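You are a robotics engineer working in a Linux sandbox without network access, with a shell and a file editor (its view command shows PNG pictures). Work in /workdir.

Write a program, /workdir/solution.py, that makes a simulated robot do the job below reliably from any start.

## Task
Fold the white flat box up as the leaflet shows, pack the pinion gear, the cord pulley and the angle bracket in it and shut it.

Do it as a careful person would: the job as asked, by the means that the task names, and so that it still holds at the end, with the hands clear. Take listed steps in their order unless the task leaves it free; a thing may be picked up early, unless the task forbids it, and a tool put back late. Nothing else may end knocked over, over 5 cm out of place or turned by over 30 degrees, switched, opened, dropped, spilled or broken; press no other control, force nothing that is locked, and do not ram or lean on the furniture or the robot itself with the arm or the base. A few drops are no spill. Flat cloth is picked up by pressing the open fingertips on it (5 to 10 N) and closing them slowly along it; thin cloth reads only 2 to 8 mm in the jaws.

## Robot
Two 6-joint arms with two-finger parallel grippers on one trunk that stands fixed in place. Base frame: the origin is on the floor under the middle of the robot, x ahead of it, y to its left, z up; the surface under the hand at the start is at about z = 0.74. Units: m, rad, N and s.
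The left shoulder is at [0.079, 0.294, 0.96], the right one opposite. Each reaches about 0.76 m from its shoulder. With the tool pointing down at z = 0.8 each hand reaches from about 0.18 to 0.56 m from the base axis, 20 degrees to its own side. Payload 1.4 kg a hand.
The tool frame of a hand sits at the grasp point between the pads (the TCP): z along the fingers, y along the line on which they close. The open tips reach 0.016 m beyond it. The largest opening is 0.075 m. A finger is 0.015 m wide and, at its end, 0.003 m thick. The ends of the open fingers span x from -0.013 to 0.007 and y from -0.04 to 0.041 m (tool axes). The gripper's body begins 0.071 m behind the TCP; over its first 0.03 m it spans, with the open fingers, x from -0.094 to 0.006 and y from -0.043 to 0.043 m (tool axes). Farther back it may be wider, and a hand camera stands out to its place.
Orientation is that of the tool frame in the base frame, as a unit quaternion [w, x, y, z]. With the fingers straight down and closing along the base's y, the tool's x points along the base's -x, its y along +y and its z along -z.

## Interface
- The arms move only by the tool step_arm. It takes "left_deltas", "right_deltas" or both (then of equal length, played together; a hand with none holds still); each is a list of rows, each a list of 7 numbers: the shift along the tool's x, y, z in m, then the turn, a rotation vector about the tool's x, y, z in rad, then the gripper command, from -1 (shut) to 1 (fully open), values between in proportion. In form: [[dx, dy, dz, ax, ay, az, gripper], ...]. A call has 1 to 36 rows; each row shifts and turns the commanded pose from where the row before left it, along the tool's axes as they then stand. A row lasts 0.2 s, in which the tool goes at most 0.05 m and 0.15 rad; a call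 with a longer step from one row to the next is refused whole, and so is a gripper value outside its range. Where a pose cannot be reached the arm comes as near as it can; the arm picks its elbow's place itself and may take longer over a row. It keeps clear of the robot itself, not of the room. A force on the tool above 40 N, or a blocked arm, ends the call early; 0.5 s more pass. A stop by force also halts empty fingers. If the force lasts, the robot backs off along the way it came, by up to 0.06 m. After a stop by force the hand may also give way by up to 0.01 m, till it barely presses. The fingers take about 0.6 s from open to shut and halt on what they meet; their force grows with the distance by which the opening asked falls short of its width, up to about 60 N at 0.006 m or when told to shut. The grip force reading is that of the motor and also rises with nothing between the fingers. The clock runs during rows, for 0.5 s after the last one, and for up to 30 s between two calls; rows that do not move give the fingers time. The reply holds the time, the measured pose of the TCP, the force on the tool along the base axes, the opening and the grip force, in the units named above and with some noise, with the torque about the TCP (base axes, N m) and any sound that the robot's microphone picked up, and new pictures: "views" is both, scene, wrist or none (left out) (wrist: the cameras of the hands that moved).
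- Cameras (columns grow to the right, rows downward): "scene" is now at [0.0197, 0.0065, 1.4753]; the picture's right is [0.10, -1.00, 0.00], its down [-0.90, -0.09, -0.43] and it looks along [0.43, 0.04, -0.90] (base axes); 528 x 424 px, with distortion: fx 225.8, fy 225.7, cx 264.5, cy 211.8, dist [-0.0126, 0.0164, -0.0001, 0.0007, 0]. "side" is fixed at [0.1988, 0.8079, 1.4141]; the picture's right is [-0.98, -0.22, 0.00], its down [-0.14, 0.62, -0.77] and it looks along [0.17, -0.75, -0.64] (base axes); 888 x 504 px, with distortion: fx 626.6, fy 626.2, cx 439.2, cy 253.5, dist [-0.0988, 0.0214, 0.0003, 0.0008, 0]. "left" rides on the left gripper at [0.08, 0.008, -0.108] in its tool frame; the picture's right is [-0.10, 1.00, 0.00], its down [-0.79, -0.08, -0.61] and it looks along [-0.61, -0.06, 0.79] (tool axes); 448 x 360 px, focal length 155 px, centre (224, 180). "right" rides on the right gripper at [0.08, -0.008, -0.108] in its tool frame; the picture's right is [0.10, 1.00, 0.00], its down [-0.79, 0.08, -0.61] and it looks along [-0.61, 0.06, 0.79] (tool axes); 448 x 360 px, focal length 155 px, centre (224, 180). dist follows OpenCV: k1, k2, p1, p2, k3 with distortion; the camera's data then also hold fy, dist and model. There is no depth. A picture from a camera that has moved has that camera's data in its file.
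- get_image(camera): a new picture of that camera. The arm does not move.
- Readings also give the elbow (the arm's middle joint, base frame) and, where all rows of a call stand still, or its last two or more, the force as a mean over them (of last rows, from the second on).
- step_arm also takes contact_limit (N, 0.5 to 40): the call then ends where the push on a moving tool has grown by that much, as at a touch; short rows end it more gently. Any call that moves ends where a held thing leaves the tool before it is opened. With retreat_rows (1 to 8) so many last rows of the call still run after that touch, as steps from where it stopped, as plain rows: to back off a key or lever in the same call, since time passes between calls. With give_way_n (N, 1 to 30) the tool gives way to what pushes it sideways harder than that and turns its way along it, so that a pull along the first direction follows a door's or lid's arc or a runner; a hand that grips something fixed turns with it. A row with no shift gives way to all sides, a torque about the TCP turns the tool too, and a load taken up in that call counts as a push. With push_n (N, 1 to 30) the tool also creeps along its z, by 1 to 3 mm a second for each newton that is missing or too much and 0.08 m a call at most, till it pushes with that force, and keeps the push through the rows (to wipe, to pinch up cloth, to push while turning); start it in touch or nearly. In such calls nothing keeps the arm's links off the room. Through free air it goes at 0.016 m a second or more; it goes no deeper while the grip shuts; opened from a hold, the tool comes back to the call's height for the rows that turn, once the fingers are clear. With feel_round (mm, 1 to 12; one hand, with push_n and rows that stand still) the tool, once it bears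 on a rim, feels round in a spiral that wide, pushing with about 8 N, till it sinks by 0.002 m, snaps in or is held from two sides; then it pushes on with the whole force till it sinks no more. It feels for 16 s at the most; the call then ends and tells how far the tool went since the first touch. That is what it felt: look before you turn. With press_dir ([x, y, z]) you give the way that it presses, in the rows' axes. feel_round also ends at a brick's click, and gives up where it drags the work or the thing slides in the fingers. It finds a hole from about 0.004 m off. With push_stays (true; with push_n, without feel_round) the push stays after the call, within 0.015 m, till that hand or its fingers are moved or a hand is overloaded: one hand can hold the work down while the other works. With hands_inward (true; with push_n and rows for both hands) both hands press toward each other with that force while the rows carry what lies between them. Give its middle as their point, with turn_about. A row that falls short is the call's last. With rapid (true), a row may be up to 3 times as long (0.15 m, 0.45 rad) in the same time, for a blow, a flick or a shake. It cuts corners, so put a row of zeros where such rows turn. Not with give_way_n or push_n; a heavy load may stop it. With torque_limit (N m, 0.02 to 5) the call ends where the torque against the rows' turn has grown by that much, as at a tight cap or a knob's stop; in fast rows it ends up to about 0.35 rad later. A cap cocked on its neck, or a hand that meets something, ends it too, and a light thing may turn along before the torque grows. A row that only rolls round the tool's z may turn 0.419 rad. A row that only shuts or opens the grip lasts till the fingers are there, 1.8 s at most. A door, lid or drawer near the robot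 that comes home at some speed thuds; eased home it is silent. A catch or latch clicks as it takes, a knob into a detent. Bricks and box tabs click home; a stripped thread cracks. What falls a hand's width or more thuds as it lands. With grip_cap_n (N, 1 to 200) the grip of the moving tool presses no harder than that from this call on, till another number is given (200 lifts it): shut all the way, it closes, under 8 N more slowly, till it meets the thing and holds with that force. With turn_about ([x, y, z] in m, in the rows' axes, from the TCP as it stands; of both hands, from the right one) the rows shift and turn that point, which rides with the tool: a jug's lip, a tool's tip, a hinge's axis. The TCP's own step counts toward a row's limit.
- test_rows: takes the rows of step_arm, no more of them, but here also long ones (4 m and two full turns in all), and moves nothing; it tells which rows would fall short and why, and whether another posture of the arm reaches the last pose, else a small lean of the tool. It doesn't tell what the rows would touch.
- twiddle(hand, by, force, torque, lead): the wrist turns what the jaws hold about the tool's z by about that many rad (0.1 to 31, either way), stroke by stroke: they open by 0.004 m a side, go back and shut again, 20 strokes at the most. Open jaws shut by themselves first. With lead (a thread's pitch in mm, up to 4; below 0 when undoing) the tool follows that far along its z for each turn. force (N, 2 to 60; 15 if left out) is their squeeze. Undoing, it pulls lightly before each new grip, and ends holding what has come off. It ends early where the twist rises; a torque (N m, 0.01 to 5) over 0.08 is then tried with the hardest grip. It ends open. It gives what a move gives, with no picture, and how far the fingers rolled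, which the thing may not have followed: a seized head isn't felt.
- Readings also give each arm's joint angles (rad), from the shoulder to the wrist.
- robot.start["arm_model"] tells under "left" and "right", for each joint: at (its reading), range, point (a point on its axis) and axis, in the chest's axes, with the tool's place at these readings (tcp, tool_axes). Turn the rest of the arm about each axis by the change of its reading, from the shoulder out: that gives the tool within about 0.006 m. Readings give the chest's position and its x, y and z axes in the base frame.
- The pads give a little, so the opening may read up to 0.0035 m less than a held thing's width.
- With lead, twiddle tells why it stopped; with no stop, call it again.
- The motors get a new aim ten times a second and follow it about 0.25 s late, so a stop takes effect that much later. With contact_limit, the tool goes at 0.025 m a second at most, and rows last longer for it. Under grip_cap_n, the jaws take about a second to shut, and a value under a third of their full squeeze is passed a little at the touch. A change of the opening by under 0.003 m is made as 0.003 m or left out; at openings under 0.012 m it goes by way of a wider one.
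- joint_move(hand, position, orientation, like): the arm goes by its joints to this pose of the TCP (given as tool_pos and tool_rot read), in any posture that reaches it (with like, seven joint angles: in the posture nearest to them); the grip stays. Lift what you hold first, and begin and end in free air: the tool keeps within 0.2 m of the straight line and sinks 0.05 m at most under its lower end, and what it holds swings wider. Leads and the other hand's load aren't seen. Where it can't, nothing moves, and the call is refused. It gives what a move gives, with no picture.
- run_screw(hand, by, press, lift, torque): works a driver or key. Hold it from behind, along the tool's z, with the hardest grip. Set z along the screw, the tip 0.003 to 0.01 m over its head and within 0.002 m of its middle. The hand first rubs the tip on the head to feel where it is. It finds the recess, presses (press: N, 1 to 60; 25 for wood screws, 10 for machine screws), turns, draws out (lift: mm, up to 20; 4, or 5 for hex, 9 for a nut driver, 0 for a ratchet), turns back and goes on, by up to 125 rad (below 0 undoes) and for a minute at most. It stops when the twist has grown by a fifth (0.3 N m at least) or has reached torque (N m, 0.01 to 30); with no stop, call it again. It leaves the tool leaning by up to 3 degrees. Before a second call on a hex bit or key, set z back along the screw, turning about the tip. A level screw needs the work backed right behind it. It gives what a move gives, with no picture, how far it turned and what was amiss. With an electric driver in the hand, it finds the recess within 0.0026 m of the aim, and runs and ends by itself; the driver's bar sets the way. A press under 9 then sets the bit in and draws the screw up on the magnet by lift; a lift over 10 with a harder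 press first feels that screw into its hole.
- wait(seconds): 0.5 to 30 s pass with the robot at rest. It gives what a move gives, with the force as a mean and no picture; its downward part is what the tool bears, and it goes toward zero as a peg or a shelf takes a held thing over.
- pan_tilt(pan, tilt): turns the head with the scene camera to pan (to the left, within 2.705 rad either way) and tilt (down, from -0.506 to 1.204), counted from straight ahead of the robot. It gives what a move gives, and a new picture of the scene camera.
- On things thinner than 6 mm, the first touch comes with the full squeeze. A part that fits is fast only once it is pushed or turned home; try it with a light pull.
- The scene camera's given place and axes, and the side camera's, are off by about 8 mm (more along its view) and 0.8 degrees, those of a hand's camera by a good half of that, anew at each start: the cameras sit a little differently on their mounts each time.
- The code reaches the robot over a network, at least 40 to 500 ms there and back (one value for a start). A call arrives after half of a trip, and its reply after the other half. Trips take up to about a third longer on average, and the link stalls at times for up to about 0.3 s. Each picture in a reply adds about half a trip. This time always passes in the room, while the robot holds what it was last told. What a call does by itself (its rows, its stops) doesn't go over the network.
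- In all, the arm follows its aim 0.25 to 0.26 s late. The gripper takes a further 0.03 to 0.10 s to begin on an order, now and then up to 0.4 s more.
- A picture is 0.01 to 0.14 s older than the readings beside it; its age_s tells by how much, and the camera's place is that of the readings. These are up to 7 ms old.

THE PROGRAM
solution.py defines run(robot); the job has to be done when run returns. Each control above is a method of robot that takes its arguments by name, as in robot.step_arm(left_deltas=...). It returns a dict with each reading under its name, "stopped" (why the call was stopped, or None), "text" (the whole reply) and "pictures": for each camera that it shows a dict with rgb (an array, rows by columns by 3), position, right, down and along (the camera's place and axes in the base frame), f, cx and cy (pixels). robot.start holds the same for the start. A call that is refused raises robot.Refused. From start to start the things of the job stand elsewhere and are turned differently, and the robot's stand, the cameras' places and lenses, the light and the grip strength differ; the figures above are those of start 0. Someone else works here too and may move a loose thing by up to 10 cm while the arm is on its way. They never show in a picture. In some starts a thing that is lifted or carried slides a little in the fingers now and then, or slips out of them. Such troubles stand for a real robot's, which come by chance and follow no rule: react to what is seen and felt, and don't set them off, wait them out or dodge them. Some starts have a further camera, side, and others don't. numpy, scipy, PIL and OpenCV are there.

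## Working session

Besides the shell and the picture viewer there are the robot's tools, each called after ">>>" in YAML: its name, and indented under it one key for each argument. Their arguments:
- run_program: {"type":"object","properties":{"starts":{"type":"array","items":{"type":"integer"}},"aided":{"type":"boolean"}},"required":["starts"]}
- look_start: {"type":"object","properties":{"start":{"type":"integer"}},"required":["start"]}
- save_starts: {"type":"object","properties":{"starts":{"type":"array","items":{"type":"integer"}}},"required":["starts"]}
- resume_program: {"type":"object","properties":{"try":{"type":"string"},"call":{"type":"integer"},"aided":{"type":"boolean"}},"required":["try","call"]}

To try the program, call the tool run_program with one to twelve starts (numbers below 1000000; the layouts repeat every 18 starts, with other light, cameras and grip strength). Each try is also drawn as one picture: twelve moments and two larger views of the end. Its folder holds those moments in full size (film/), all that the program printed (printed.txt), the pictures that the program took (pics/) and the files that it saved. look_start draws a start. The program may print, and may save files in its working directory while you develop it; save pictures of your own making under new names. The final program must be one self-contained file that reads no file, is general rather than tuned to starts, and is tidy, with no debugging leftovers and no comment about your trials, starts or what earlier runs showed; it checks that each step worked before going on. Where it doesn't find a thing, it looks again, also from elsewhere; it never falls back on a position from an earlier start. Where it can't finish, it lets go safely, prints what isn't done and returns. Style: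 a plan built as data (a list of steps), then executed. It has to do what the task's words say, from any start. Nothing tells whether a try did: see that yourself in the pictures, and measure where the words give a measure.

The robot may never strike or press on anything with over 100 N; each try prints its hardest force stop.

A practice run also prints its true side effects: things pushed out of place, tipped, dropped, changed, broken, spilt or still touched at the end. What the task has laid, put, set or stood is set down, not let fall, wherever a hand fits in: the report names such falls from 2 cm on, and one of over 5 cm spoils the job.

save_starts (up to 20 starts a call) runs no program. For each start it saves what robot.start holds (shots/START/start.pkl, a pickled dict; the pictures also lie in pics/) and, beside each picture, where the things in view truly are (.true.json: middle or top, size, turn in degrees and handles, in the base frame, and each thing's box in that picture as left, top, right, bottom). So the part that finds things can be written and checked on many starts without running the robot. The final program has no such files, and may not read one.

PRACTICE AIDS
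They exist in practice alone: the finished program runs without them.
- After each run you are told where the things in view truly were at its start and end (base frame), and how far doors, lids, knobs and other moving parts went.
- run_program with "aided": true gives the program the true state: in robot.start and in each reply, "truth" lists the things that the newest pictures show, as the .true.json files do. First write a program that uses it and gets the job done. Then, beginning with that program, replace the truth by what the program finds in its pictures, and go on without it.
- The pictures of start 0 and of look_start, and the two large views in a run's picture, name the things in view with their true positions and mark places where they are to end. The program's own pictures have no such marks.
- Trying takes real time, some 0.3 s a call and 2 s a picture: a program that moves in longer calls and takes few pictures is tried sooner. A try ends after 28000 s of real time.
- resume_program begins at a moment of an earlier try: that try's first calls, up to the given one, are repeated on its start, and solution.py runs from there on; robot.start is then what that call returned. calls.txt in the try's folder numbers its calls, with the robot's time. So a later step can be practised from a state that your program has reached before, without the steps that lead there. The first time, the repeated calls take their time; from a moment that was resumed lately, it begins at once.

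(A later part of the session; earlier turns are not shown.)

```bash
cd /workdir && cat dev/base.py dev/core.py dev/model.py
```

```text
import numpy as np, cv2, pickle, time, os
from scipy.spatial.transform import Rotation as Rot
np.set_printoptions(precision=4,suppress=True,linewidth=200)
import math
def rv(v):
    x,y,z=map(float,v); t=math.sqrt(x*x+y*y+z*z)
    if t<1e-12: return np.eye(3)
    x,y,z,c,n=x/t,y/t,z/t,math.cos(t),math.sin(t); k=1-c
    return np.array([[c+x*x*k,x*y*k-z*n,x*z*k+y*n],[x*y*k+z*n,c+y*y*k,y*z*k-x*n],[x*z*k-y*n,y*z*k+x*n,c+z*z*k]])
def cross(a,b):
    a,b=np.asarray(a).T,np.asarray(b).T
    return np.array([a[1]*b[2]-a[2]*b[1],a[2]*b[0]-a[0]*b[2],a[0]*b[1]-a[1]*b[0]]).T
def logR(R):
    w=np.array([R[2,1]-R[1,2],R[0,2]-R[2,0],R[1,0]-R[0,1]])/2; n=math.sqrt(w@w); c=(R[0,0]+R[1,1]+R[2,2]-1)/2
    return Rot.from_matrix(R).as_rotvec() if c<-.9 else w*(math.atan2(n,c)/n if n>1e-9 else 1)
def q2R(q): return Rot.from_quat([q[1],q[2],q[3],q[0]]).as_matrix()
def R2q(R):
    q=Rot.from_matrix(R).as_quat(); return [q[3],q[0],q[1],q[2]]
def Rz(d): return rv([0,0,np.radians(d)])
def Rx(d): return rv([np.radians(d),0,0])
def Ry(d): return rv([0,np.radians(d),0])
DOWN=np.diag([-1.,1,-1])
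IDX=[0,1,3,4,5,6]
class Kin:
    def __init__(s,m,chest=(0,0,.96)):
        s.at=np.array(m['at'])[IDX]; s.rng=np.array(m['range'])[IDX]
        s.pt=np.array(m['point'])[IDX]+chest; s.ax=np.array(m['axis'])[IDX]; s.ax/=np.linalg.norm(s.ax,axis=1)[:,None]
        s.tcp=np.array(m['tcp'])+chest; s.R=Rot.from_matrix(np.array(m['tool_axes']).T).as_matrix()
    def fk(s,q,full=False):
        R=np.eye(3); t=np.zeros(3); P=[];A=[]
        for i in range(6):
            P.append(R@s.pt[i]+t); A.append(R@s.ax[i])
            Ri=rv(s.ax[i]*(q[i]-s.at[i])); t=t+R@(s.pt[i]-Ri@s.pt[i]); R=R@Ri
        p=R@s.tcp+t; Rt=R@s.R
        if full: return p,Rt,np.array(P),np.array(A)
        return p,Rt
    def jac(s,q):
        p,R,P,A=s.fk(q,True); return np.vstack([cross(A,p-P).T,A.T])
    def ik(s,p,R,q0=None,lim=True):
        q=np.array(s.at if q0 is None else q0,float)
        for it in range(80):
            pp,RR,P,A=s.fk(q,True); e=np.r_[p-pp,.2*logR(R@RR.T)]
            if np.linalg.norm(e)<1e-5: break
            J=np.vstack([cross(A,pp-P).T,.2*A.T])
            dq=np.linalg.solve(J.T@J+1e-5*np.eye(6),J.T@e); dq*=min(1,.4/np.abs(dq).max())
            q=q+dq
            if lim: q=np.clip(q,s.rng[:,0],s.rng[:,1])
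        return q,np.linalg.norm(e)
from scipy.optimize import least_squares
from dataclasses import dataclass, field, replace
H=('left','right'); SIGN={'left':-1,'right':1}; OTHER={'left':'right','right':'left'}
MOUNT={'left':(np.array([.08,.008,-.108]),rv([-0.4975,-0.548,1.6016])),'right':(np.array([.08,-.008,-.108]),rv([-0.5335,-0.4835,1.4152]))}
TIPS=np.array([[.005,-.0391,.0165],[.005,.0391,.0165]]); TIP=np.array([0,0,.0165]); UP=np.array([0,0,1.]); OPEN=.075
KP=np.array([80,80,80,10,10,10.]); FLEX=np.radians([0,.07,.1,.8,1.,0]); TABLE=.74; GIVE=.55*FLEX
class Trouble(Exception): pass
class Aim:
    """where a point of the tool (off, tool axes) is to be, with the tool's axes, the opening and the force to exert"""
    def __init__(s,p,R,off=TIP,grip=None,force=(0,0,0),free=False):
        s.p,s.R,s.off,s.grip,s.force,s.free=np.array(p,float),R,np.array(off,float),grip,np.array(force,float),free
    def but(s,**k): return Aim(**{**s.__dict__,**k})
    def moved(s,d,**k): return s.but(p=s.p+d,**k)
    @property
    def tcp(s): return s.p-s.R@s.off
    def toward(s,o,t):
        p0=s.tcp+s.R@o.off if not np.allclose(s.off[[0,2]],o.off[[0,2]]) or s.off[1]*o.off[1]<=0 else None
        a=s if p0 is None else s.but(p=p0,off=o.off); mix=lambda x,y:x+(y-x)*t
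        return Aim(mix(a.p,o.p),s.R@rv(logR(s.R.T@o.R)*t),mix(a.off,o.off),o.grip if o.grip<=0 else mix(s.grip,o.grip),mix(s.force,o.force))
class Arm:
    def __init__(s,h,model,r):
        s.h=h; s.kin=Kin(model); s.x=np.zeros(18); s.fr=np.c_[np.radians([.25,.95,.65,.55,.55,.45]),np.zeros(6)]
        s.P=np.array([np.diag([(.3*d)**2,(.4*d)**2]) for d in s.fr[:,0]]); s.read(r); s.reset(OPEN)
    def reset(s,grip):
        s.qc=s.q.copy(); s.qd=s.q.copy(); s.cmd=s.kin.fk(s.q); s.side=np.zeros(6); p,R=s.pose(s.q); s.aim=Aim(p+R@TIP,R,grip=grip)
    def read(s,r):
        q0=np.array(r[s.h+'_joint angles'])[IDX]; p=np.array(r[s.h+'_tool_pos']); J=s.kin.jac(q0)[:3]
        s.q=q0+J.T@np.linalg.solve(J@J.T+.03*np.eye(3),p-s.kin.fk(q0)[0]); s.width=r[s.h+'_grip_width']; s.squeeze=r[s.h+'_grasp_force']
    def grav(s,q):
        p,R,P,A=s.kin.fk(q,True); C=np.array([.5*(P[1]+P[2]),.5*(P[2]+P[3]),.5*(P[3]+P[4]),P[5],p+R@[-.044,0,-.08]]); m=np.array([1.47,.98,.47,.4,.6])
        return np.array([A[j]@cross(m[max(j-1,0):]@(C[max(j-1,0):]-P[j]),[0,0,-9.81]) for j in range(6)])
    def slack(s,q,x=None,g=None):
        x=s.x if x is None else x
        return x[:6]+(FLEX+x[12:18])*(s.grav(q) if g is None else g)
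    def pose(s,q): return s.kin.fk(q+s.slack(q))
    def load(s):
        e=s.qc-s.q-s.fr[:,1]; return KP*(e-np.clip(e,-s.fr[:,0],s.fr[:,0]))
    def true(s): return s.kin.fk(s.q+s.slack(s.q)-GIVE*s.load())
    def point(s,off=None):
        p,R=s.true(); return p+R@(s.aim.off if off is None else off)
    def touched(s,z):
        p=s.point(); J=s.kin.jac(s.q); j=(J[:3]+cross(J[3:].T,p-s.true()[0]).T)[2]; w=np.array([1,1,1,.3,.3,.3]); s.x[:6]+=w*j*(TABLE+z-p[2])/(w*j@j); print('   dz',round((TABLE+z-p[2])*1e3,1))
    def force(s):
        J=s.kin.jac(s.q); J=J[:3]+cross(J[3:].T,s.kin.fk(s.q)[1]@s.aim.off).T; w=1/(KP*s.fr[:,0])
        return np.linalg.lstsq(J.T*w[:,None],w*KP*(s.qc-s.q-s.fr[:,1]),rcond=None)[0]
    def camera(s,q,x=None,g=None):
        x=s.x if x is None else x; p,R=s.kin.fk(q+s.slack(q,x,g)); m=MOUNT[s.h]
        return p+R@(m[0]+x[6:9]),R@rv(x[9:12])@m[1]
    def solve(s,a,q0=None):
        if q0 is None:
            d=a.tcp-s.kin.pt[0]; q0=np.array([np.arctan2(d[1],d[0])*np.sign(s.kin.ax[0,2]),.6,1.3,1.,1.57,0])
            R=s.kin.fk(q0)[1]; q0[5]=np.clip(np.sign(s.kin.fk(q0,True)[3][5]@R[:,2])*logR(R.T@a.R)[2],-2,2)
        q,e=s.kin.ik(a.tcp,a.R,q0+s.slack(q0),lim=False); q=q-s.slack(q-s.x[:6])
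        return q,(min((q-s.kin.rng[:,0]).min(),(s.kin.rng[:,1]-q).min()) if e<1e-3 else -1)
    def row(s,q,a):
        tau=s.kin.jac(q).T@np.r_[a.force,cross(a.R@a.off,a.force)]; q=q+GIVE*tau; s.aim=a
        s.side=np.clip(s.side+(q-s.qd)/np.radians(.08),-1,1); s.qd=q
        s.qc=q+s.side*s.fr[:,0]+s.fr[:,1]+tau/KP; p,R=s.kin.fk(s.qc); p0,R0=s.cmd
        d,t=R0.T@(p-p0),logR(R0.T@R); cut=min(1,.049/(np.linalg.norm(d)+1e-9),.147/(np.linalg.norm(t)+1e-9)); s.cmd=(p0+R0@d*cut,R0@rv(t*cut))
        return [*map(float,d*cut),*map(float,t*cut),float(np.clip(a.grip/.0375-1,-1,1))]
    def learn(s,q_before):
        moved=s.q-q_before; far=np.linalg.norm(moved)
        for j in range(6):
            s.P[j]+=np.diag([.03,.1])*s.fr[j,0]**2*min(1,.15+far)
            h=np.array([s.side[j],1]); e=s.qd[j]-s.q[j]
            if abs(s.side[j])<.9 or (abs(moved[j])<.001 and e*s.side[j]<0): continue
            k=s.P[j]@h/(h@s.P[j]@h+(.15*s.fr[j,0])**2); s.fr[j]+=k*e; s.P[j]-=np.outer(k,h@s.P[j]); s.fr[j,0]=np.clip(s.fr[j,0],.002,.04)
class Rig:
    def __init__(s,robot):
        s.rb=robot; s.r=robot.start; s.arm={h:Arm(h,robot.start['arm_model'][h],s.r) for h in H}; s.n=0; s.T={}
    def note(s,r):
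        s.n+=1
        for t in r.get('truth') or []: s.T[t['name'].replace('white flat box ','')]=dict(t,at=s.n)
    def plan(s,P,v,w):
        """the rows' aims and joint angles for lists of aims, one list a hand"""
        out={h:[] for h in P}; cur={h:(s.arm[h].aim,s.arm[h].qd) for h in P}
        for i in range(max(map(len,P.values()))):
            nxt={}; k=1
            for h in P:
                A=s.arm[h]; a,q=cur[h]; b=P[h][i] if i<len(P[h]) and P[h][i] else a.but(free=False); b=b.but(grip=a.grip) if b.grip is None else b; qb=None
                if b.free:
                    qb,m=A.solve(b)
                    if m<.04: raise Trouble(f'{h} hand cannot reach {b.p} {qb} {m}')
                    F=[A.kin.fk(q+(qb-q)*t) for t in np.linspace(0,1,7)]
                    k=max(k,*(6*max(np.linalg.norm(f[0]-g[0])/.04,np.linalg.norm(logR(f[1].T@g[1]))/.125) for f,g in zip(F,F[1:])))
                else:
                    d,f=np.linalg.norm(b.tcp-a.tcp),np.linalg.norm((b.force-a.force)*[1,1,.4]); t=np.linalg.norm(logR(a.R.T@b.R))
                    k=max(k,d/v,t/w,f/1.5,(d+.005*f)/.04,(t+.02*f)/.135)
                nxt[h]=(b,qb)
            k=int(np.ceil(k-1e-6))
            for h in P:
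                A=s.arm[h]; a,q=q0=cur[h]; b,qb=nxt[h]
                for t in np.arange(1,k+1)/k:
                    c=a.toward(b,t)
                    if b.free: q=q0[1]+(qb-q0[1])*t
                    else:
                        q,m=A.solve(c,q)
                        if m<.04: raise Trouble(f'{h} hand cannot reach {c.p} {q} {m}')
                    out[h].append((q,c))
                cur[h]=(b,q)
        return out
    def move(s,v=.025,w=.075,hold=1,touch=False,cap=None,**P):
        P={h:a if isinstance(a,list) else [a] for h,a in P.items()}; seq=s.plan(P,v,w); N=len(next(iter(seq.values()))); size=36-hold
        for i in range(0,N,size):
            kw={'grip_cap_n':cap} if cap else {}; before={h:s.arm[h].q for h in P}
            for h in P:
                kw[h+'_deltas']=[s.arm[h].row(*x) for x in seq[h][i:i+size]+seq[h][-1:]*(hold if i+size>=N else 0)]
            r=s.r=s.rb.step_arm(**kw); s.note(r)
            extra=[l for l in r['text'].split('\n') if not l.startswith(('clock','left_','right_','chest','head','left joints','right joints','truth','stops so'))]
            if extra: print('   !!',s.n,[e[:190] for e in extra])
            if 'out of reach' in r['text']: raise Trouble('short')
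            for h in H: s.arm[h].read(r)
            cut=[h for h in P if r['stopped'] or 'commanded pose is now' in r['text'] and h+' hand' in r['text']]
            for h in P:
                A=s.arm[h]
                if h in cut: A.reset(A.aim.grip)
                elif not touch and not A.aim.force.any(): A.learn(before[h])
            if cut: return False
        return True
    def grip(s,h,g,cap=None):
        A=s.arm[h]; A.aim=A.aim.but(grip=g); row=[0.]*6+[g/.0375-1]
        r=s.r=s.rb.step_arm(**{h+'_deltas':[row,row]},**({'grip_cap_n':cap} if cap else {})); s.note(r)
        for k in H: s.arm[k].read(r)
        return A.width
    def settle(s,*hs,tol=.001,n=3):
        for i in range(n):
            todo=[h for h in hs if np.linalg.norm(s.arm[h].point()-s.arm[h].aim.p)>tol]
            if not todo: break
            for h in todo:
                A=s.arm[h]; q,_=A.solve(A.aim,A.qd); e=q-A.q; big=abs(e)*np.maximum(np.linalg.norm(A.kin.jac(q)[:3],axis=0),.05)>tol/3
                A.side=np.where(big,np.sign(e),A.side); A.qd=q
            s.move(**{h:None for h in todo})
    def pic(s,cam,name=None):
        r=s.rb.get_image(camera=cam); s.note(r); c=r['pictures'][cam]
        if cam in H: A=s.arm[cam]; c=with_T(c,*A.camera(A.q)); c['q']=A.q; c['load']=A.load()
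        if name: pickle.dump(dict(pic=c,cam=cam,T=s.T,n=s.n,arms={h:(*s.arm[h].true(),s.arm[h].width) for h in H}),open(f'{s.n:03d}_{name}.pkl','wb'))
        return c
    def mark(s,name):
        d={k:v for k,v in s.__dict__.items() if k not in ('rb','r')}; d['arm']={h:{**a.__dict__,'kin':a.kin.__dict__,'aim':a.aim.__dict__} for h,a in s.arm.items()}
        pickle.dump(d,open(name+'.state','wb')); print('MARK',name,'call',s.n,'clock',s.r['clock'])
def restore(robot,fn,cls=None):
    cls=cls or Rig; b=cls.__new__(cls); b.__dict__=pickle.load(open(fn,'rb')); b.rb=robot; b.r=robot.start
    for h,d in b.arm.items():
        a=Arm.__new__(Arm); a.__dict__=d; k=Kin.__new__(Kin); k.__dict__=d['kin']; a.kin=k; a.aim=Aim(**d['aim']); b.arm[h]=a
    return b
def calibrate(A,obs):
    c0=obs[0][0]; m=MOUNT[A.h]; gs=proj(with_T(c0,*m),TIPS)
    T=[[find_tip(c['rgb'],g) for g in gs] for c,f in obs]; T=np.median([t for t in T if t[0] is not None and t[1] is not None],0)
    G=[A.grav(c['q']) for c,f in obs]; W=[np.linalg.inv(np.linalg.cholesky(np.linalg.inv(f['A'])*.25+np.diag([.0005]*3+[.002]*3)**2)) for c,f in obs]
    def res(x):
        r=[]
        for (c,f),g,w in zip(obs,G,W):
            p,R=A.camera(c['q'],x,g); r+=list(w@np.r_[p-f['p'],logR(R@f['R'].T)])
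        r+=list(((proj(with_T(c0,m[0]+x[6:9],rv(x[9:12])@m[1]),TIPS)-T)/.25).ravel())
        return np.r_[r,x/np.r_[.015,.015,.015,.045,.045,.045,[.004]*3,[.01]*3,np.radians([.01,.04,.05,.3,.5,.01])]]
    o=least_squares(res,A.x,x_scale=.01,loss='soft_l1'); A.x=o.x; p,R=A.pose(A.qd); A.aim=A.aim.but(p=p+R@A.aim.off,R=R); return o.cost
def hand(face=0,lean=0,pitch=0):
    """tool axes in the box frame. face: turn of the flare from +v (ccw); lean: top toward the right as seen facing; pitch: top toward the flare"""
    return Rz(face)@Ry(lean)@Rx(-pitch)@Rz(90)@DOWN
def _half(pts): return pts+[(-u,v) for u,v in pts[::-1]]
PANEL={'base':(None,(0,0),(0,0),_half([(86.5,-62.5),(86.5,62.5)])),
 'front wall':('base',(0,-62.5),(0,-1),_half([(87,-100),(87,-62.5)])),
 'wall top':('front wall',(0,-100),(0,-1),_half([(83.5,-106.5),(83.5,-100)])),
 'inner wall':('wall top',(0,-106.5),(0,-1),_half([(81,-140),(83.5,-106.5)])),
 'back wall':('base',(0,62.5),(0,1),_half([(87,62.5),(87,100)])),
 'lid':('back wall',(0,100),(0,1),_half([(83,100),(83,216)])),
 'lid flap':('lid',(0,216),(0,1),_half([(78,216),(66,244.5)]))}
for _h,_k in (('right',1),('left',-1)):
    _m=lambda pts,kv=1:[(_k*u,kv*v) for u,v in pts][::_k*kv]
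    PANEL[_h+' side']=('base',(86.5*_k,0),(_k,0),_m([(86.5,-59.5),(124,-59.5),(124,59.5),(86.5,59.5)]))
    for _e,_n in ((1,'back'),(-1,'front')):
        PANEL[f'{_h} {_n} ear']=(_h+' side',(0,59.5*_e),(0,_e),_m([(90,59.5),(121.5,59.5),(121.5,86),(112,105),(90,105)],_e))
    PANEL[_h+' lid wing']=('lid',(82*_k,0),(_k,0),_m([(82,107),(95,113.5),(104.5,125.5),(111,139),(111,197.5),(82,208)]))
def panel(name,ang):
    """turn and shift that take a panel's points on the flat blank (mm, z=0 in the card's middle) to the box frame"""
    parent,at,out,_=PANEL[name]
    if parent is None: return np.eye(3),np.array([0,0,1.4])
    R,t=panel(parent,ang); Q=rv(np.radians(ang.get(name,0))*np.array([out[1],-out[0],0])); at=np.array([*at,0.])
    return R@Q,t+R@(at-Q@at)
def axes(along,flare):
    z=np.array(along,float); z/=np.linalg.norm(z); x=-np.array(flare,float); x-=z*(x@z); x/=np.linalg.norm(x); return np.c_[x,cross(z,x),z]
```

```bash
cd /workdir && cat dev/skills.py tmp/e2.py
```

```text
sin=lambda d:np.sin(np.radians(d)); cos=lambda d:np.cos(np.radians(d))
AHEAD=Rz(-90)
class Job(Rig):
    def sync(s):
        t=s.T['white flat box']; s.box=np.array([*t['centre'][:2],t['yaw']])
    def frame(s,box=None):
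        x,y,yaw=s.box if box is None else box; return np.array([x,y,TABLE]),Rz(yaw)
    def at(s,h,p,R,finger=0,grip=None,force=(0,0,0),span=None,off=None,box=None,**k):
        """aim given in the box frame (mm) for the right hand, mirrored for the left; finger: 0 between the tips, 1 or -1 the tip on the tool's +y or -y side"""
        O,B=s.frame(box); M=np.diag([SIGN[h],1,1.]); m=np.diag([1,SIGN[h],1.])
        off=TIP+[0,finger*(grip if span is None else span)/2 if finger else 0,0] if off is None else np.array(off)
        return Aim(O+B@M@np.array(p)*1e-3,B@M@R@m,m@off,grip,B@M@np.array(force,float),**k)
    def where(s,h,off=None):
        O,B=s.frame(); return np.round(1e3*B.T@(s.arm[h].point(off)-O)*[SIGN[h],1,1],1)
    def home(s,h): return Aim([.3,-.29*SIGN[h],.93],AHEAD@hand(),free=True)
    def rise(s,h,z=.075):
        a=s.arm[h].aim; return a.moved(UP*max(0,TABLE+z-a.p[2]),force=(0,0,0),free=False)
    def over(s,h,a,z=.075):
        return [s.rise(h,z),a.moved(UP*max(0,TABLE+z-a.p[2]),force=(0,0,0),free=True),a.but(force=(0,0,0))]
    def away(s,*hs): s.move(v=.03,**{h:[s.rise(h),s.home(h)] for h in hs})
    def rep(s,tag,hs,*names):
        t=s.T['white flat box']; hs=[hs] if isinstance(hs,str) else hs
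        print(f'{s.n:3d} {tag}',*[f"{h[0]}{s.where(h)} F{np.round(s.frame()[1].T@s.arm[h].force()*[SIGN[h],1,1],1)} w{s.arm[h].width*1e3:.1f} g{s.arm[h].squeeze:.0f}" for h in hs],
              *[f"{n}={s.T[n]['now']:.0f}{'' if s.T[n]['at']==s.n else '?'}" for n in names if n in s.T],f"box{np.round(np.array(t['centre'])*1e3).astype(int)} {t['yaw']:.0f} t{t['tilt']}")
    def snap(s,cam,tag,hs,*names):
        s.pic(cam,cam[0] if cam!='scene' else 'c'); s.rep(tag,hs,*names)
    def calib_all(s):
        for h in H:
            obs=[]
            for p,R in (((20,30,113),hand(30)),((75,30,76),hand(0,35)),((50,0,75),hand(80,0,-20)),((30,40,64),hand(20,0,5)),((60,20,74),hand(10,15,-10))):
                s.move(hold=2,**{h:s.at(h,p,R,grip=OPEN,free=True,box=(.34,0,-90)),OTHER[h]:s.home(OTHER[h])}); c=s.pic(h,'cal'+h[0]); f=fit_cam(c,s.box)
                if f and f['n']>60: obs.append((c,f)); cost=calibrate(s.arm[h],obs)
            print(h,len(obs),round(cost,1),np.degrees(s.arm[h].x[:6]))
    def follow(s,hs,tol=.003,n=3,most=7):
        for i in range(n):
            e={h:(s.arm[h].aim.p-s.arm[h].point())*[1,1,0] for h in hs}
            if max(map(np.linalg.norm,e.values()))<tol: break
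            P={}
            for h in hs:
                a=s.arm[h].aim; f=a.force+170*e[h]; f[:2]*=min(1,most/np.linalg.norm(f[:2])); P[h]=a.but(force=f,free=False)
            s.move(touch=True,**P)
    def drag(s,goal):
        goal=np.array(goal,float); spot=lambda h,box,z=3,**k:s.at(h,(105,0,z),Rz((-90-box[2])*SIGN[h])@hand(0,20),grip=0,box=box,**k)
        s.move(**{h:s.over(h,spot(h,s.box,12)) for h in H}); s.move(touch=True,**{h:spot(h,s.box,force=(0,0,-7)) for h in H})
        way={}
        for h in H:
            s.arm[h].touched(.003); A=[spot(h,s.box+(goal-s.box)*t,force=(0,0,-4)) for t in np.linspace(0,1,5)]; d=A[-1].p-A[0].p; d/=np.linalg.norm(d)+.003
            way[h]=[a.but(force=a.force+2.2*d) for a in A]
        s.move(v=.014,touch=True,**way); s.rep('drag',H); s.follow(H); s.rep('drag',H)
        s.move(touch=True,hold=0,**{h:[s.arm[h].aim.but(force=(0,0,-3)),s.rise(h),s.home(h)] for h in H})
    def bite(s,h,u,a0,w):
        n=h+' side'; at=lambda lean,grip,span,N,z=3:s.at(h,(u,-30,z),hand(0,lean),FI,grip,(0,0,-N),span)
        g0=(86.5+37.5*cos(a0)-u)*1e-3; g=min(OPEN,g0+.011); lean=np.degrees(.003/g0)+.7 if a0<5 else 0
        s.move(touch=True,**{h:s.over(h,at(lean,g,g,0,9),.04)+[at(lean,g,g,20)]}); s.arm[h].touched(.003); s.rep('press',h)
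        s.move(touch=True,cap=18,hold=3,**{h:at(lean,0,g0,20)})
        s.move(touch=True,w=w,hold=0,**{h:at(-33,0,g0-.006,20)}); s.rep('lifted',h,n); g=min(OPEN,g0+.008)
        s.move(touch=True,cap=200,w=.12,**{h:[at(-33,g,g,8),at(-15,g,g,0,35)]}); s.snap(h,'rest',h,n); s.sync()
    def lift_side(s,h):
        for i in range(4):
            a=s.T[h+' side']['now']
            if a<5: s.bite(h,74,0,.12)
            elif a<24: s.bite(h,55,a,.055)
    def wall(s,h,a,grip=0,N=3,box=None,v=-15,r=21): return s.at(h,(86.5+r*cos(a),v,1.5+r*sin(a)),hand(0,90-a),0,grip,(0,0,-N),box=box)
    def stand_side(s,h):
        n=h+' side'; a0=s.T[n]['now']; lean=max(15,min(40,70-a0)); edge=lambda a:np.array([86.5+37.5*cos(a)+1.5*sin(a),-15,1.5+37.5*sin(a)-1.5*cos(a)])
        depth=min(20,(edge(a0)[2]-4)/cos(lean)); back=depth*np.array([sin(lean),0,cos(lean)]); g=.034; R=hand(0,lean); tip=edge(a0)-back
        s.move(**{h:[s.at(h,tip+[14,0,35],R,-FI,g,free=True),s.at(h,tip+[12,0,1],R,-FI,g)]}); s.rep('under',h,n)
        gap=lambda a:.003+depth*1e-3*np.tan(np.radians(90-lean-a)); grasp=lambda a,g,N=0:s.at(h,edge(a)-back,R,-FI,g,(0,0,-N),gap(a))
        s.move(v=.007,touch=True,hold=2,**{h:[s.at(h,tip+[-1,0,0],R,-FI,g),grasp(a0,gap(a0)+.002)]+[grasp(a,gap(a)-.004,2) for a in np.linspace(a0,90-lean,3)[1:]]}); s.rep('shut',h,n)
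        box=np.array(PLACE); r=37.5-depth
        s.move(touch=True,w=.12,**{h:[s.wall(h,a,box=s.box+(box-s.box)*t,r=r) for a,t in ((75,.3),(95,.7),(114,1),(72,1))]+[s.wall(h,72,.04,0,box,r=r)]}); s.rep('rest',h,n); s.sync()
        o=OTHER[h]; s.move(v=.03,**{h:[s.rise(h,.06),s.home(h)]})
        s.move(**{o:s.over(o,s.wall(h,90,.05,0,r=20).moved(s.frame()[1]@[.008*SIGN[h],0,0]),.06)}); s.snap(o,'far',o,n)
        s.move(touch=True,w=.12,**{o:[s.wall(h,90,0,2),None]+[s.wall(h,a,box=box) for a in (110,130,147)]}); s.rep('over',o,n)
        s.move(touch=True,w=.13,**{o:[s.wall(h,a,box=box) for a in (120,92)]+[s.wall(h,92,.04,0,box),s.wall(h,92,.04,0,box,r=65)]}); s.snap(o,'stood',o,n,h+' front ear'); s.sync()
    def press(s,h,p,N,R=None,push=(0,0)):
        return s.at(h,(*p,3),hand(20,25) if R is None else R,grip=0,force=(*push,-N))
    def on(s,h,name,ang,p,R,*a,**k):
        """aim given on the flat blank (for the right half), carried along with a panel"""
        Q,t=panel(name,ang); return s.at(h,Q@np.array([*p,0.][:3])+t,Q@R,*a,**k)
    def upto(s,h,aims):
        A=s.arm[h]; q=A.qd
        for i,a in enumerate(aims):
            q,m=A.solve(a,q)
            if m<.05: return aims[:i]
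        return aims
    def ear(s,h,end):
        e=f"{'back' if end>0 else 'front'} ear"; n=f'{h} {e}'; a0=s.T[n]['now']; s0=s.T[h+' side']['now']; first=a0
        R=axes((-cos(12),end*sin(12),0),(0,end,0))
        at=lambda a,g,side=82,u=104.5:s.on(h,'right '+e,{'right side':side,'right '+e:a},(u,end*86.5),R,0,g)
        come=lambda u:at(a0,.03+(first-a0)*3e-4,s0,u).but(R=at(first,0,s0).R)
        while s.arm[h].solve(come(150))[1]<.06 and first<50: first+=2
        print('to',first)
        s.move(**{h:[s.rise(h),come(150).but(free=True),come(104.5)]}); s.rep('round',h,n)
        s.move(touch=True,hold=2,**{h:[come(104.5).but(grip=.012),at(first,0,s0),None]}); s.rep('shut',h,n)
        way=s.upto(h,[at(a,0) for a in [*np.linspace(first,120,5)[1:],*range(122,152,2)]]); print('to',120+2*(len(way)-4))
        s.move(touch=True,w=.135,hold=2,**{h:way[:4]+way[-1:]}); s.rep('turned',h,n,h+' side')
        s.move(touch=True,w=.13,**{h:[at(115,0),at(97,0),at(80,0,s0),at(80,.022,s0),None,at(80,.022,s0,150)]}); s.snap(h,'ear',h,n,h+' side'); s.sync()
    def ears(s,h):
        o=OTHER[h]; s.move(touch=True,**{o:s.over(o,s.press(o,(42,0),0,hand(10,38)).moved(.008*UP))+[s.press(o,(42,0),8,hand(10,38))]}); s.sync()
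        s.ear(h,1); s.ear(h,-1); s.away(*H); s.sync()
    def raw(s,*a,**k): return s.at('right',*a,**k)
    def rep2(s,tag,*names):
        t=s.T['white flat box']; O,B=s.frame()
        print(f'{s.n:3d} {tag}',*[f"{h[0]}{np.round(1e3*B.T@(s.arm[h].point()-O)).astype(int)} F{np.round(B.T@s.arm[h].force()).astype(int)} w{s.arm[h].width*1e3:.1f} g{s.arm[h].squeeze:.0f}" for h in H if s.arm[h].aim.p[2]<.92],
              *[f"{''.join(w[0] for w in n.split())}={s.T[n]['now']:.0f}{'' if s.T[n]['at']==s.n else '?'}" for n in names if n in s.T],f"box{np.round(np.array(t['centre'])*1e3).astype(int)} {t['yaw']:.0f} t{t['tilt']}")
    def take(s,h,name):
        t=s.T[name]; x,y=t['centre'][:2]; az=np.degrees(np.arctan2(y+.3*SIGN[h],x-.06))
        face=az if name!='angle bracket' else (t['yaw']-az+90)%180-90+az
        a=Aim([x,y,TABLE+.003],Rz(face)@AHEAD@hand(),grip=OPEN)
        s.move(**{h:s.over(h,a)}); s.grip(h,0,20); print(name,round(s.arm[h].width*1e3,1)); return face
    def put(s,h,x,y,face,z=.003):
        a=Aim([x,y,TABLE+z],Rz(face)@AHEAD@hand(),grip=0); g=s.arm[h].width+.016
        s.move(touch=True,**{h:s.over(h,a.moved(.01*UP))+[a.but(force=(0,0,-3))]}); s.move(touch=True,cap=200,**{h:[a.but(grip=g),None,a.moved(.075*UP,grip=g)]})
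    def turn_box(s,goal):
        h='right'; a0=s.T['right side']['now']; R=axes((-cos(25),sin(25),0),(0,1,0)); goal=np.array(goal,float)
        at=lambda g,u=106,box=None,N=0:s.on(h,'right side',{'right side':a0+4},(u,15),R,0,g,(0,0,-N),box=box)
        mid=lambda b:b[:2]+(Rz(b[2])@[0,.052,0])[:2]
        def way(t):
            yaw=s.box[2]+(goal[2]-s.box[2])*t; m=mid(s.box)+(mid(goal)-mid(s.box))*t-[.015*np.sin(np.pi*t),0]
            return np.r_[m-(Rz(yaw)@[0,.052,0])[:2],yaw]
        s.move(**{h:[s.rise(h),at(.032,150).but(free=True),at(.032)]}); s.move(touch=True,hold=2,**{h:[at(.012),at(0),None]})
        s.move(touch=True,w=.1,hold=2,**{h:[at(0,box=way(t)) for t in np.linspace(0,1,7)[1:]]})
        s.move(touch=True,**{h:[at(.025,box=goal),None,at(.025,150,goal)]}); s.snap(h,'turned',h,'right side'); s.sync()
    def hold(s,N=18,p=(0,18)):
        o='left'; a=s.raw((*p,3),hand(-90,-42),grip=0,force=(0,0,-N)); s.move(touch=True,**{o:s.over(o,a.moved(.008*UP))+[a]}); s.arm[o].touched(.003); s.sync()
    def tipped(s,a,pivot,deg):
        """an aim carried round a line along u through pivot (v, z in mm); positive lifts what lies behind it"""
        O,B=s.frame(); c=O+B@np.array([0,*pivot])*1e-3; Q=rv(B[:,0]*np.radians(deg)); return a.but(p=c+Q@(a.p-c),R=Q@a.R,free=False)
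    def under_front(s):
        h,o='right','left'; a0=s.T['left side']['now']; R=axes((-cos(25),-sin(25),0),(0,-1,0))
        at=lambda g,u=106:s.on(o,'right side',{'right side':a0+6},(u,25),R,0,g)
        low=lambda v,z=4:s.raw((-5,v,z),hand(-90,52),-FI,.05)
        s.move(**{o:[s.rise(o),at(.032,150).but(free=True),at(.032)],h:s.over(h,low(-156,12),.05)}); s.move(touch=True,hold=2,**{o:[at(.012),at(0),None]})
        s.move(touch=True,**{o:s.tipped(at(0),(244,0),-4.8),h:low(-156)}); s.pic(h,'r'); s.rep2('tilted','front wall')
        s.move(touch=True,v=.015,**{h:low(-120)}); s.rep2('under','front wall')
        rest=lambda *a:s.tipped(at(*a),(244,0),-2.5)
        s.move(touch=True,**{o:[rest(0),rest(.025),None,rest(.025,160)]}); s.pic(h,'r'); s.rep2('rests','front wall')
    def raise_front(s):
        h,o='right','left'; N=('front wall','wall top','inner wall'); B=s.frame()[1]
        def arc(a,f,gap=0):
            p=max(38,min(a,78)); t=np.array([0,-sin(p),-cos(p)]); e=np.array([-5,-62.5-77.5*cos(a)-1.5*sin(a),1.4+77.5*sin(a)-1.5*cos(a)])
            return s.raw(e+18*np.array([0,cos(p),-sin(p)])+gap*t,hand(-90,90-p),-FI,.05 if a<40 else .03,-f*t)
        held=s.arm[o].aim; lean=lambda f:held.but(force=held.force+B@[0,-f,0]); s.rep2('held',*N)
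        s.move(touch=True,v=.012,**{h:[arc(15,3),arc(38,3.3),arc(55,3.5)]}); s.rep2('lift',*N)
        s.move(touch=True,v=.012,hold=2,**{h:[arc(75,3.7),arc(92,4)],o:lean(2)}); s.pic(o,o[0]); s.rep2('up',*N)
        R=axes((0,1,0),(1,0,0)); at=lambda a,b,g=0,f=0,v=-121:s.on(h,'inner wall',{'front wall':a,'wall top':b/2,'inner wall':b/2},(-5,v),R,0,g,(0,0,-f))
        s.move(touch=True,v=.012,hold=2,**{h:[arc(72,1.5),at(55,3,.014),at(50,3),None],o:lean(0)}); s.rep2('pinched',*N)
        s.move(**{o:s.rise(o,.06)}); s.hold(12,(0,112))
        way=s.upto(h,[at(35,20,0,7)]+[at(max(12,40-b/3),b,0,9.5) for b in range(45,136,5)]); print('to',40+5*(len(way)-1))
        s.move(touch=True,w=.12,hold=3,**{h:way[:-1:4]+way[-1:]}); s.rep2('hem',*N); s.pic(o,'l'); s.rep2('hem',*N)
        s.move(touch=True,w=.12,**{h:[at(25,85,0,5),at(45,55),at(45,55,.028),None,at(45,55,.028,0,-160)]}); s.pic(h,h[0]); s.rep2('rest',*N); s.sync()
        if s.T['front wall']['now']<25: raise Trouble('front')
    def roll_front(s):
        h,o='right','left'; N=('front wall','wall top','inner wall','left front ear'); B=s.frame()[1]; a0=s.T[N[0]]['now']
        def near(a,f,g=.046,back=0):
            out=1.5+11*np.tan(np.radians(max(0,40-a))); n=np.array([0,sin(a),cos(a)])
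            return s.raw(np.array([-5,-62.5-33*cos(a),1.4+33*sin(a)])-out*n+back*np.array([0,-sin(50),cos(50)]),hand(-90,50),-FI,g,f*n)
        far=lambda v,z,lean,g,fv,fz:s.raw((-5,v,z),hand(-90,lean),FI,g*1e-3,(0,fv,fz))
        s.move(**{h:[s.rise(h,.1),near(a0-12,0,.052,50).but(free=True)],o:s.rise(o,.06)}); s.hold()
        held=s.arm[o].aim; lean=lambda f:held.but(force=held.force+B@[0,-f,0])
        s.move(touch=True,v=.012,**{h:[near(a0-12,0,.052),near(a0+5,1,.05),near(55,3,.05),near(72,4.3,.048),near(87,5,.044)],o:[None,lean(2)]}); s.pic(o,o[0]); s.rep2('up',*N)
        for step in ((-41,58,45,34,4.5,-1),(-39,48,28,30,2,-4),(-38,41,14,28,-.5,-7),(-39,33,5,26,-1,-9),(-43,24,0,22,0,-9)):
            s.move(touch=True,v=.012,**{h:far(*step),o:lean(max(0,step[4]/2))}); s.pic(o,o[0]); s.rep2(f'roll{step[1]}',*N)
        mid=lambda g,z,f:s.raw((-5,-59.3,z),hand(-90),0,g,(0,0,-f))
        s.move(touch=True,hold=2,**{h:[mid(.018,17,8),mid(.013,15,5)]}); s.pic(o,o[0]); s.rep2('pinch',*N)
        s.grip(h,0,25); s.pic(o,o[0]); s.rep2('shut',*N)
        s.move(touch=True,cap=200,**{h:[mid(.03,15,0),None,mid(.03,70,0)]}); s.pic(h,h[0]); s.rep2('free',*N)
FI=1 if (hand()@[0,1,0])[0]<0 else -1
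PLACE=(.345,0,-90)
SIDEWAYS=(.37,-.03,0)
def run(robot):
    s=restore(robot,'/workdir/runs/024_start5/raised.state',Job)
    s.roll_front(); s.away('right'); s.away('left'); s.snap('scene','front',(),'left side','right side'); s.mark('front')
```

>>> resume_program:
  try: "024_start5"
  call: 124
  aided: true

```text
start 5: the program ran to its end; ended at 310 s after 23 calls; force stops 0; side effects: none; picture: runs/025_start5/film.png
truly, at the start (base frame, m): white flat box middle [0.326, -0.022, 0.741], turned -68.0 degrees; pinion gear middle [0.318, 0.199, 0.751], turned 121.0 degrees; white flat box inside top [0.327, -0.022, 0.743], turned -68.0 degrees; cord pulley middle [0.202, -0.224, 0.75], turned 76.0 degrees; angle bracket middle [0.3, -0.235, 0.751], turned 76.0 degrees; white flat box left side middle [0.286, 0.075, 0.741], turned to 0.0 degrees (shut 90.0, open 0.0); white flat box left back ear middle [0.361, 0.105, 0.741], turned to 0.0 degrees (shut 90.0, open 0.0); white flat box right front ear middle [0.289, -0.15, 0.741], turned to 0.0 degrees (shut 90.0, open 0.0); white flat box back wall middle [0.401, 0.008, 0.741], turned to -0.0 degrees (shut 90.0, open 0.0); white flat box left front ear middle [0.21, 0.044, 0.741], turned to 0.0 degrees (shut 90.0, open 0.0); white flat box left lid wing middle [0.438, 0.126, 0.741], turned to 0.0 degrees (shut 90.0, open 0.0); white flat box right side middle [0.365, -0.12, 0.741], turned to 0.0 degrees (shut 90.0, open 0.0); white flat box lid middle [0.472, 0.037, 0.741], turned to -0.0 degrees (shut 90.0, open 0.0); white flat box front wall middle [0.25, -0.053, 0.741], turned to -0.0 degrees (shut 90.0, open 0.0); white flat box wall top middle [0.23, -0.061, 0.741], turned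 to -0.0 degrees (shut 90.0, open 0.0); white flat box right back ear middle [0.44, -0.089, 0.741], turned to 0.0 degrees (shut 90.0, open 0.0)
truly, at the end (base frame, m): white flat box middle [0.37, -0.021, 0.741], turned 0.0 degrees; pinion gear middle [0.332, 0.37, 0.751], turned 121.0 degrees; white flat box inside top [0.37, -0.019, 0.743], turned 0.0 degrees; cord pulley middle [0.202, -0.224, 0.75], turned 76.0 degrees; angle bracket middle [0.3, -0.235, 0.751], turned 76.0 degrees; white flat box lid flap middle [0.369, 0.208, 0.742], turned to 0.2 degrees (shut 90.0, open 0.0); white flat box inner wall middle [0.37, -0.102, 0.792], turned to 65.2 degrees (shut 90.0, open 0.0); white flat box wall top middle [0.37, -0.109, 0.773], turned to 1.2 degrees (shut 90.0, open 0.0); white flat box left lid wing middle [0.274, 0.139, 0.742], turned to 0.1 degrees (shut 90.0, open 0.0); white flat box lid middle [0.369, 0.137, 0.742], turned to -0.0 degrees (shut 90.0, open 0.0); white flat box left front ear middle [0.3, -0.085, 0.765], turned to 77.1 degrees (shut 90.0, open 0.0); white flat box front wall middle [0.37, -0.095, 0.756], turned to 50.7 degrees (shut 90.0, open 0.0); white flat box right front ear middle [0.44, -0.085, 0.765], turned to 77.2 degrees (shut 90.0, open 0.0); white flat box right lid wing middle [0.465, 0.14, 0.742], turned to 0.2 degrees (shut 90.0, open 0.0); white flat box left back ear middle [0.298, 0.043, 0.765], turned to 75.9 degrees (shut 90.0, open 0.0); white flat box back wall middle [0.369, 0.061, 0.742], turned to 0.0 degrees (shut 90.0, open 0.0)
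truly, parts that move: white flat box left side turns from 90 (shut) to 0 (open) degrees: 0 at the start, 0 to 76.7 on the way, 73.5 at the end; white flat box left back ear turns from 90 (shut) to 0 (open) degrees: 0 at the start, 0 to 75.9 on the way, 75.9 at the end; white flat box right front ear turns from 90 (shut) to 0 (open) degrees: 0 at the start, 0 to 105.9 on the way, 77.2 at the end; white flat box back wall turns from 90 (shut) to 0 (open) degrees: -0 at the start, -0.1 to 0.3 on the way, 0 at the end; white flat box left front ear turns from 90 (shut) to 0 (open) degrees: 0 at the start, 0 to 102.6 on the way, 77.1 at the end; white flat box left lid wing turns from 90 (shut) to 0 (open) degrees: 0 at the start, 0 to 0.1 on the way, 0.1 at the end; white flat box right side turns from 90 (shut) to 0 (open) degrees: 0 at the start, 0 to 80.4 on the way, 80.3 at the end; white flat box lid turns from 90 (shut) to 0 (open) degrees: -0 at the start, -0 to 0.2 on the way, -0 at the end
   dz -2.2
128 up l[-8 21  3] F[  1  -2 -17] w0.0 g41 r[ -7 -64  35] F[ 0  5 -1] w44.6 g2 fw=89 wt=1 iw=65 lfe=89 box[372 -26 741] 0 t0
130 roll58 l[-8 21  3] F[  1  -3 -17] w0.0 g41 r[ -6 -39  60] F[ 0  4 -2] w34.2 g1 fw=91 wt=1 iw=65 lfe=90 box[373 -26 741] 0 t0
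132 roll48 l[-7 21  3] F[  0  -2 -17] w0.0 g42 r[ -7 -38  46] F[ 0  2 -6] w31.0 g0 fw=90 wt=4 iw=86 lfe=90 box[373 -26 741] 0 t0
134 roll41 l[-7 21  3] F[  0  -1 -17] w0.0 g41 r[ -7 -38  45] F[  0   1 -12] w28.4 g1 fw=90 wt=4 iw=89 lfe=89 box[373 -26 741] 0 t0
136 roll33 l[-7 21  3] F[  0  -1 -17] w0.0 g41 r[ -7 -37  44] F[  0   0 -16] w25.9 g3 fw=90 wt=4 iw=94 lfe=89 box[373 -26 741] 0 t0
138 roll24 l[-7 21  3] F[  0   0 -17] w0.0 g41 r[ -7 -38  42] F[  0   1 -20] w24.1 g11 fw=91 wt=3 iw=99 lfe=91 box[373 -26 741] 0 t0
140 pinch l[-7 21  3] F[  0   0 -17] w0.0 g41 r[ -7 -54  42] F[  1   1 -21] w15.8 g16 fw=91 wt=3 iw=102 lfe=91 box[373 -26 741] 0 t0
142 shut l[-7 21  3] F[  0   0 -17] w0.0 g41 r[ -7 -57  42] F[  1   1 -20] w11.2 g22 fw=91 wt=3 iw=110 lfe=91 box[373 -26 741] 0 t0
144 free l[-7 21  3] F[  0   0 -17] w0.0 g41 r[ -7 -61  69] F[0 0 3] w29.5 g0 fw=51 wt=1 iw=65 lfe=77 box[373 -26 741] 0 t0
147 front left side=74? right side=80? box[370 -21 741] 0 t0
MARK front call 147 clock 310.2
```

```bash
cd /workdir && ls runs/025_start5 && python3 dev/sheet.py 025_start5 l 4 420 150 && cat dev/sheet.py
```

```text
128_l.pkl
130_l.pkl
132_l.pkl
134_l.pkl
136_l.pkl
138_l.pkl
140_l.pkl
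142_l.pkl
144_r.pkl
147_c.pkl
calls.txt
film
film.png
front.state
pics
printed.txt
solution.py
import sys,glob,pickle,cv2,numpy as np
exec(open('/workdir/dev/base.py').read());exec(open('/workdir/dev/vis.py').read())
# usage: sheet.py run pattern [cols] [width] [halfsize m] [first] [last]
run=glob.glob(f'/workdir/runs/{sys.argv[1]}*'); pats=sys.argv[2].split(','); cols=int(sys.argv[3]) if len(sys.argv)>3 else 4; W=int(sys.argv[4]) if len(sys.argv)>4 else 400; hs=float(sys.argv[5]) if len(sys.argv)>5 else .2
a=int(sys.argv[6]) if len(sys.argv)>6 else 0; z=int(sys.argv[7]) if len(sys.argv)>7 else 9999
out=[]
for fn in sorted(f for r in run for p in pats for f in glob.glob(f'{r}/*_{p}.pkl')):
    d=pickle.load(open(fn,'rb')); c=d['pic']; im=c['rgb'][...,::-1]
    if not a<=d['n']<=z: continue
    if 'q' in c: x,y,r=224,150,min(180,hs*900)
    else:
        C=np.array(d['T']['white flat box']['centre'])+[0,0,.03]; x,y=proj(c,C)[0]; r=hs*c['f']/((C-c['position'])@c['along'])
    s=W/(2*r); M=np.array([[s,0,W/2-x*s],[0,s,W*.4-y*s]]); o=cv2.warpAffine(np.ascontiguousarray(im),M,(W,int(W*.8)),flags=cv2.INTER_CUBIC)
    cv2.putText(o,fn.split('/')[-1][:-4],(3,14),0,.5,(0,255,255),1); out.append(o)
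while len(out)%cols: out.append(out[0]*0)
cv2.imwrite('/workdir/tmp/a.png',np.vstack([np.hstack(out[i:i+cols]) for i in range(0,len(out),cols)]))
```

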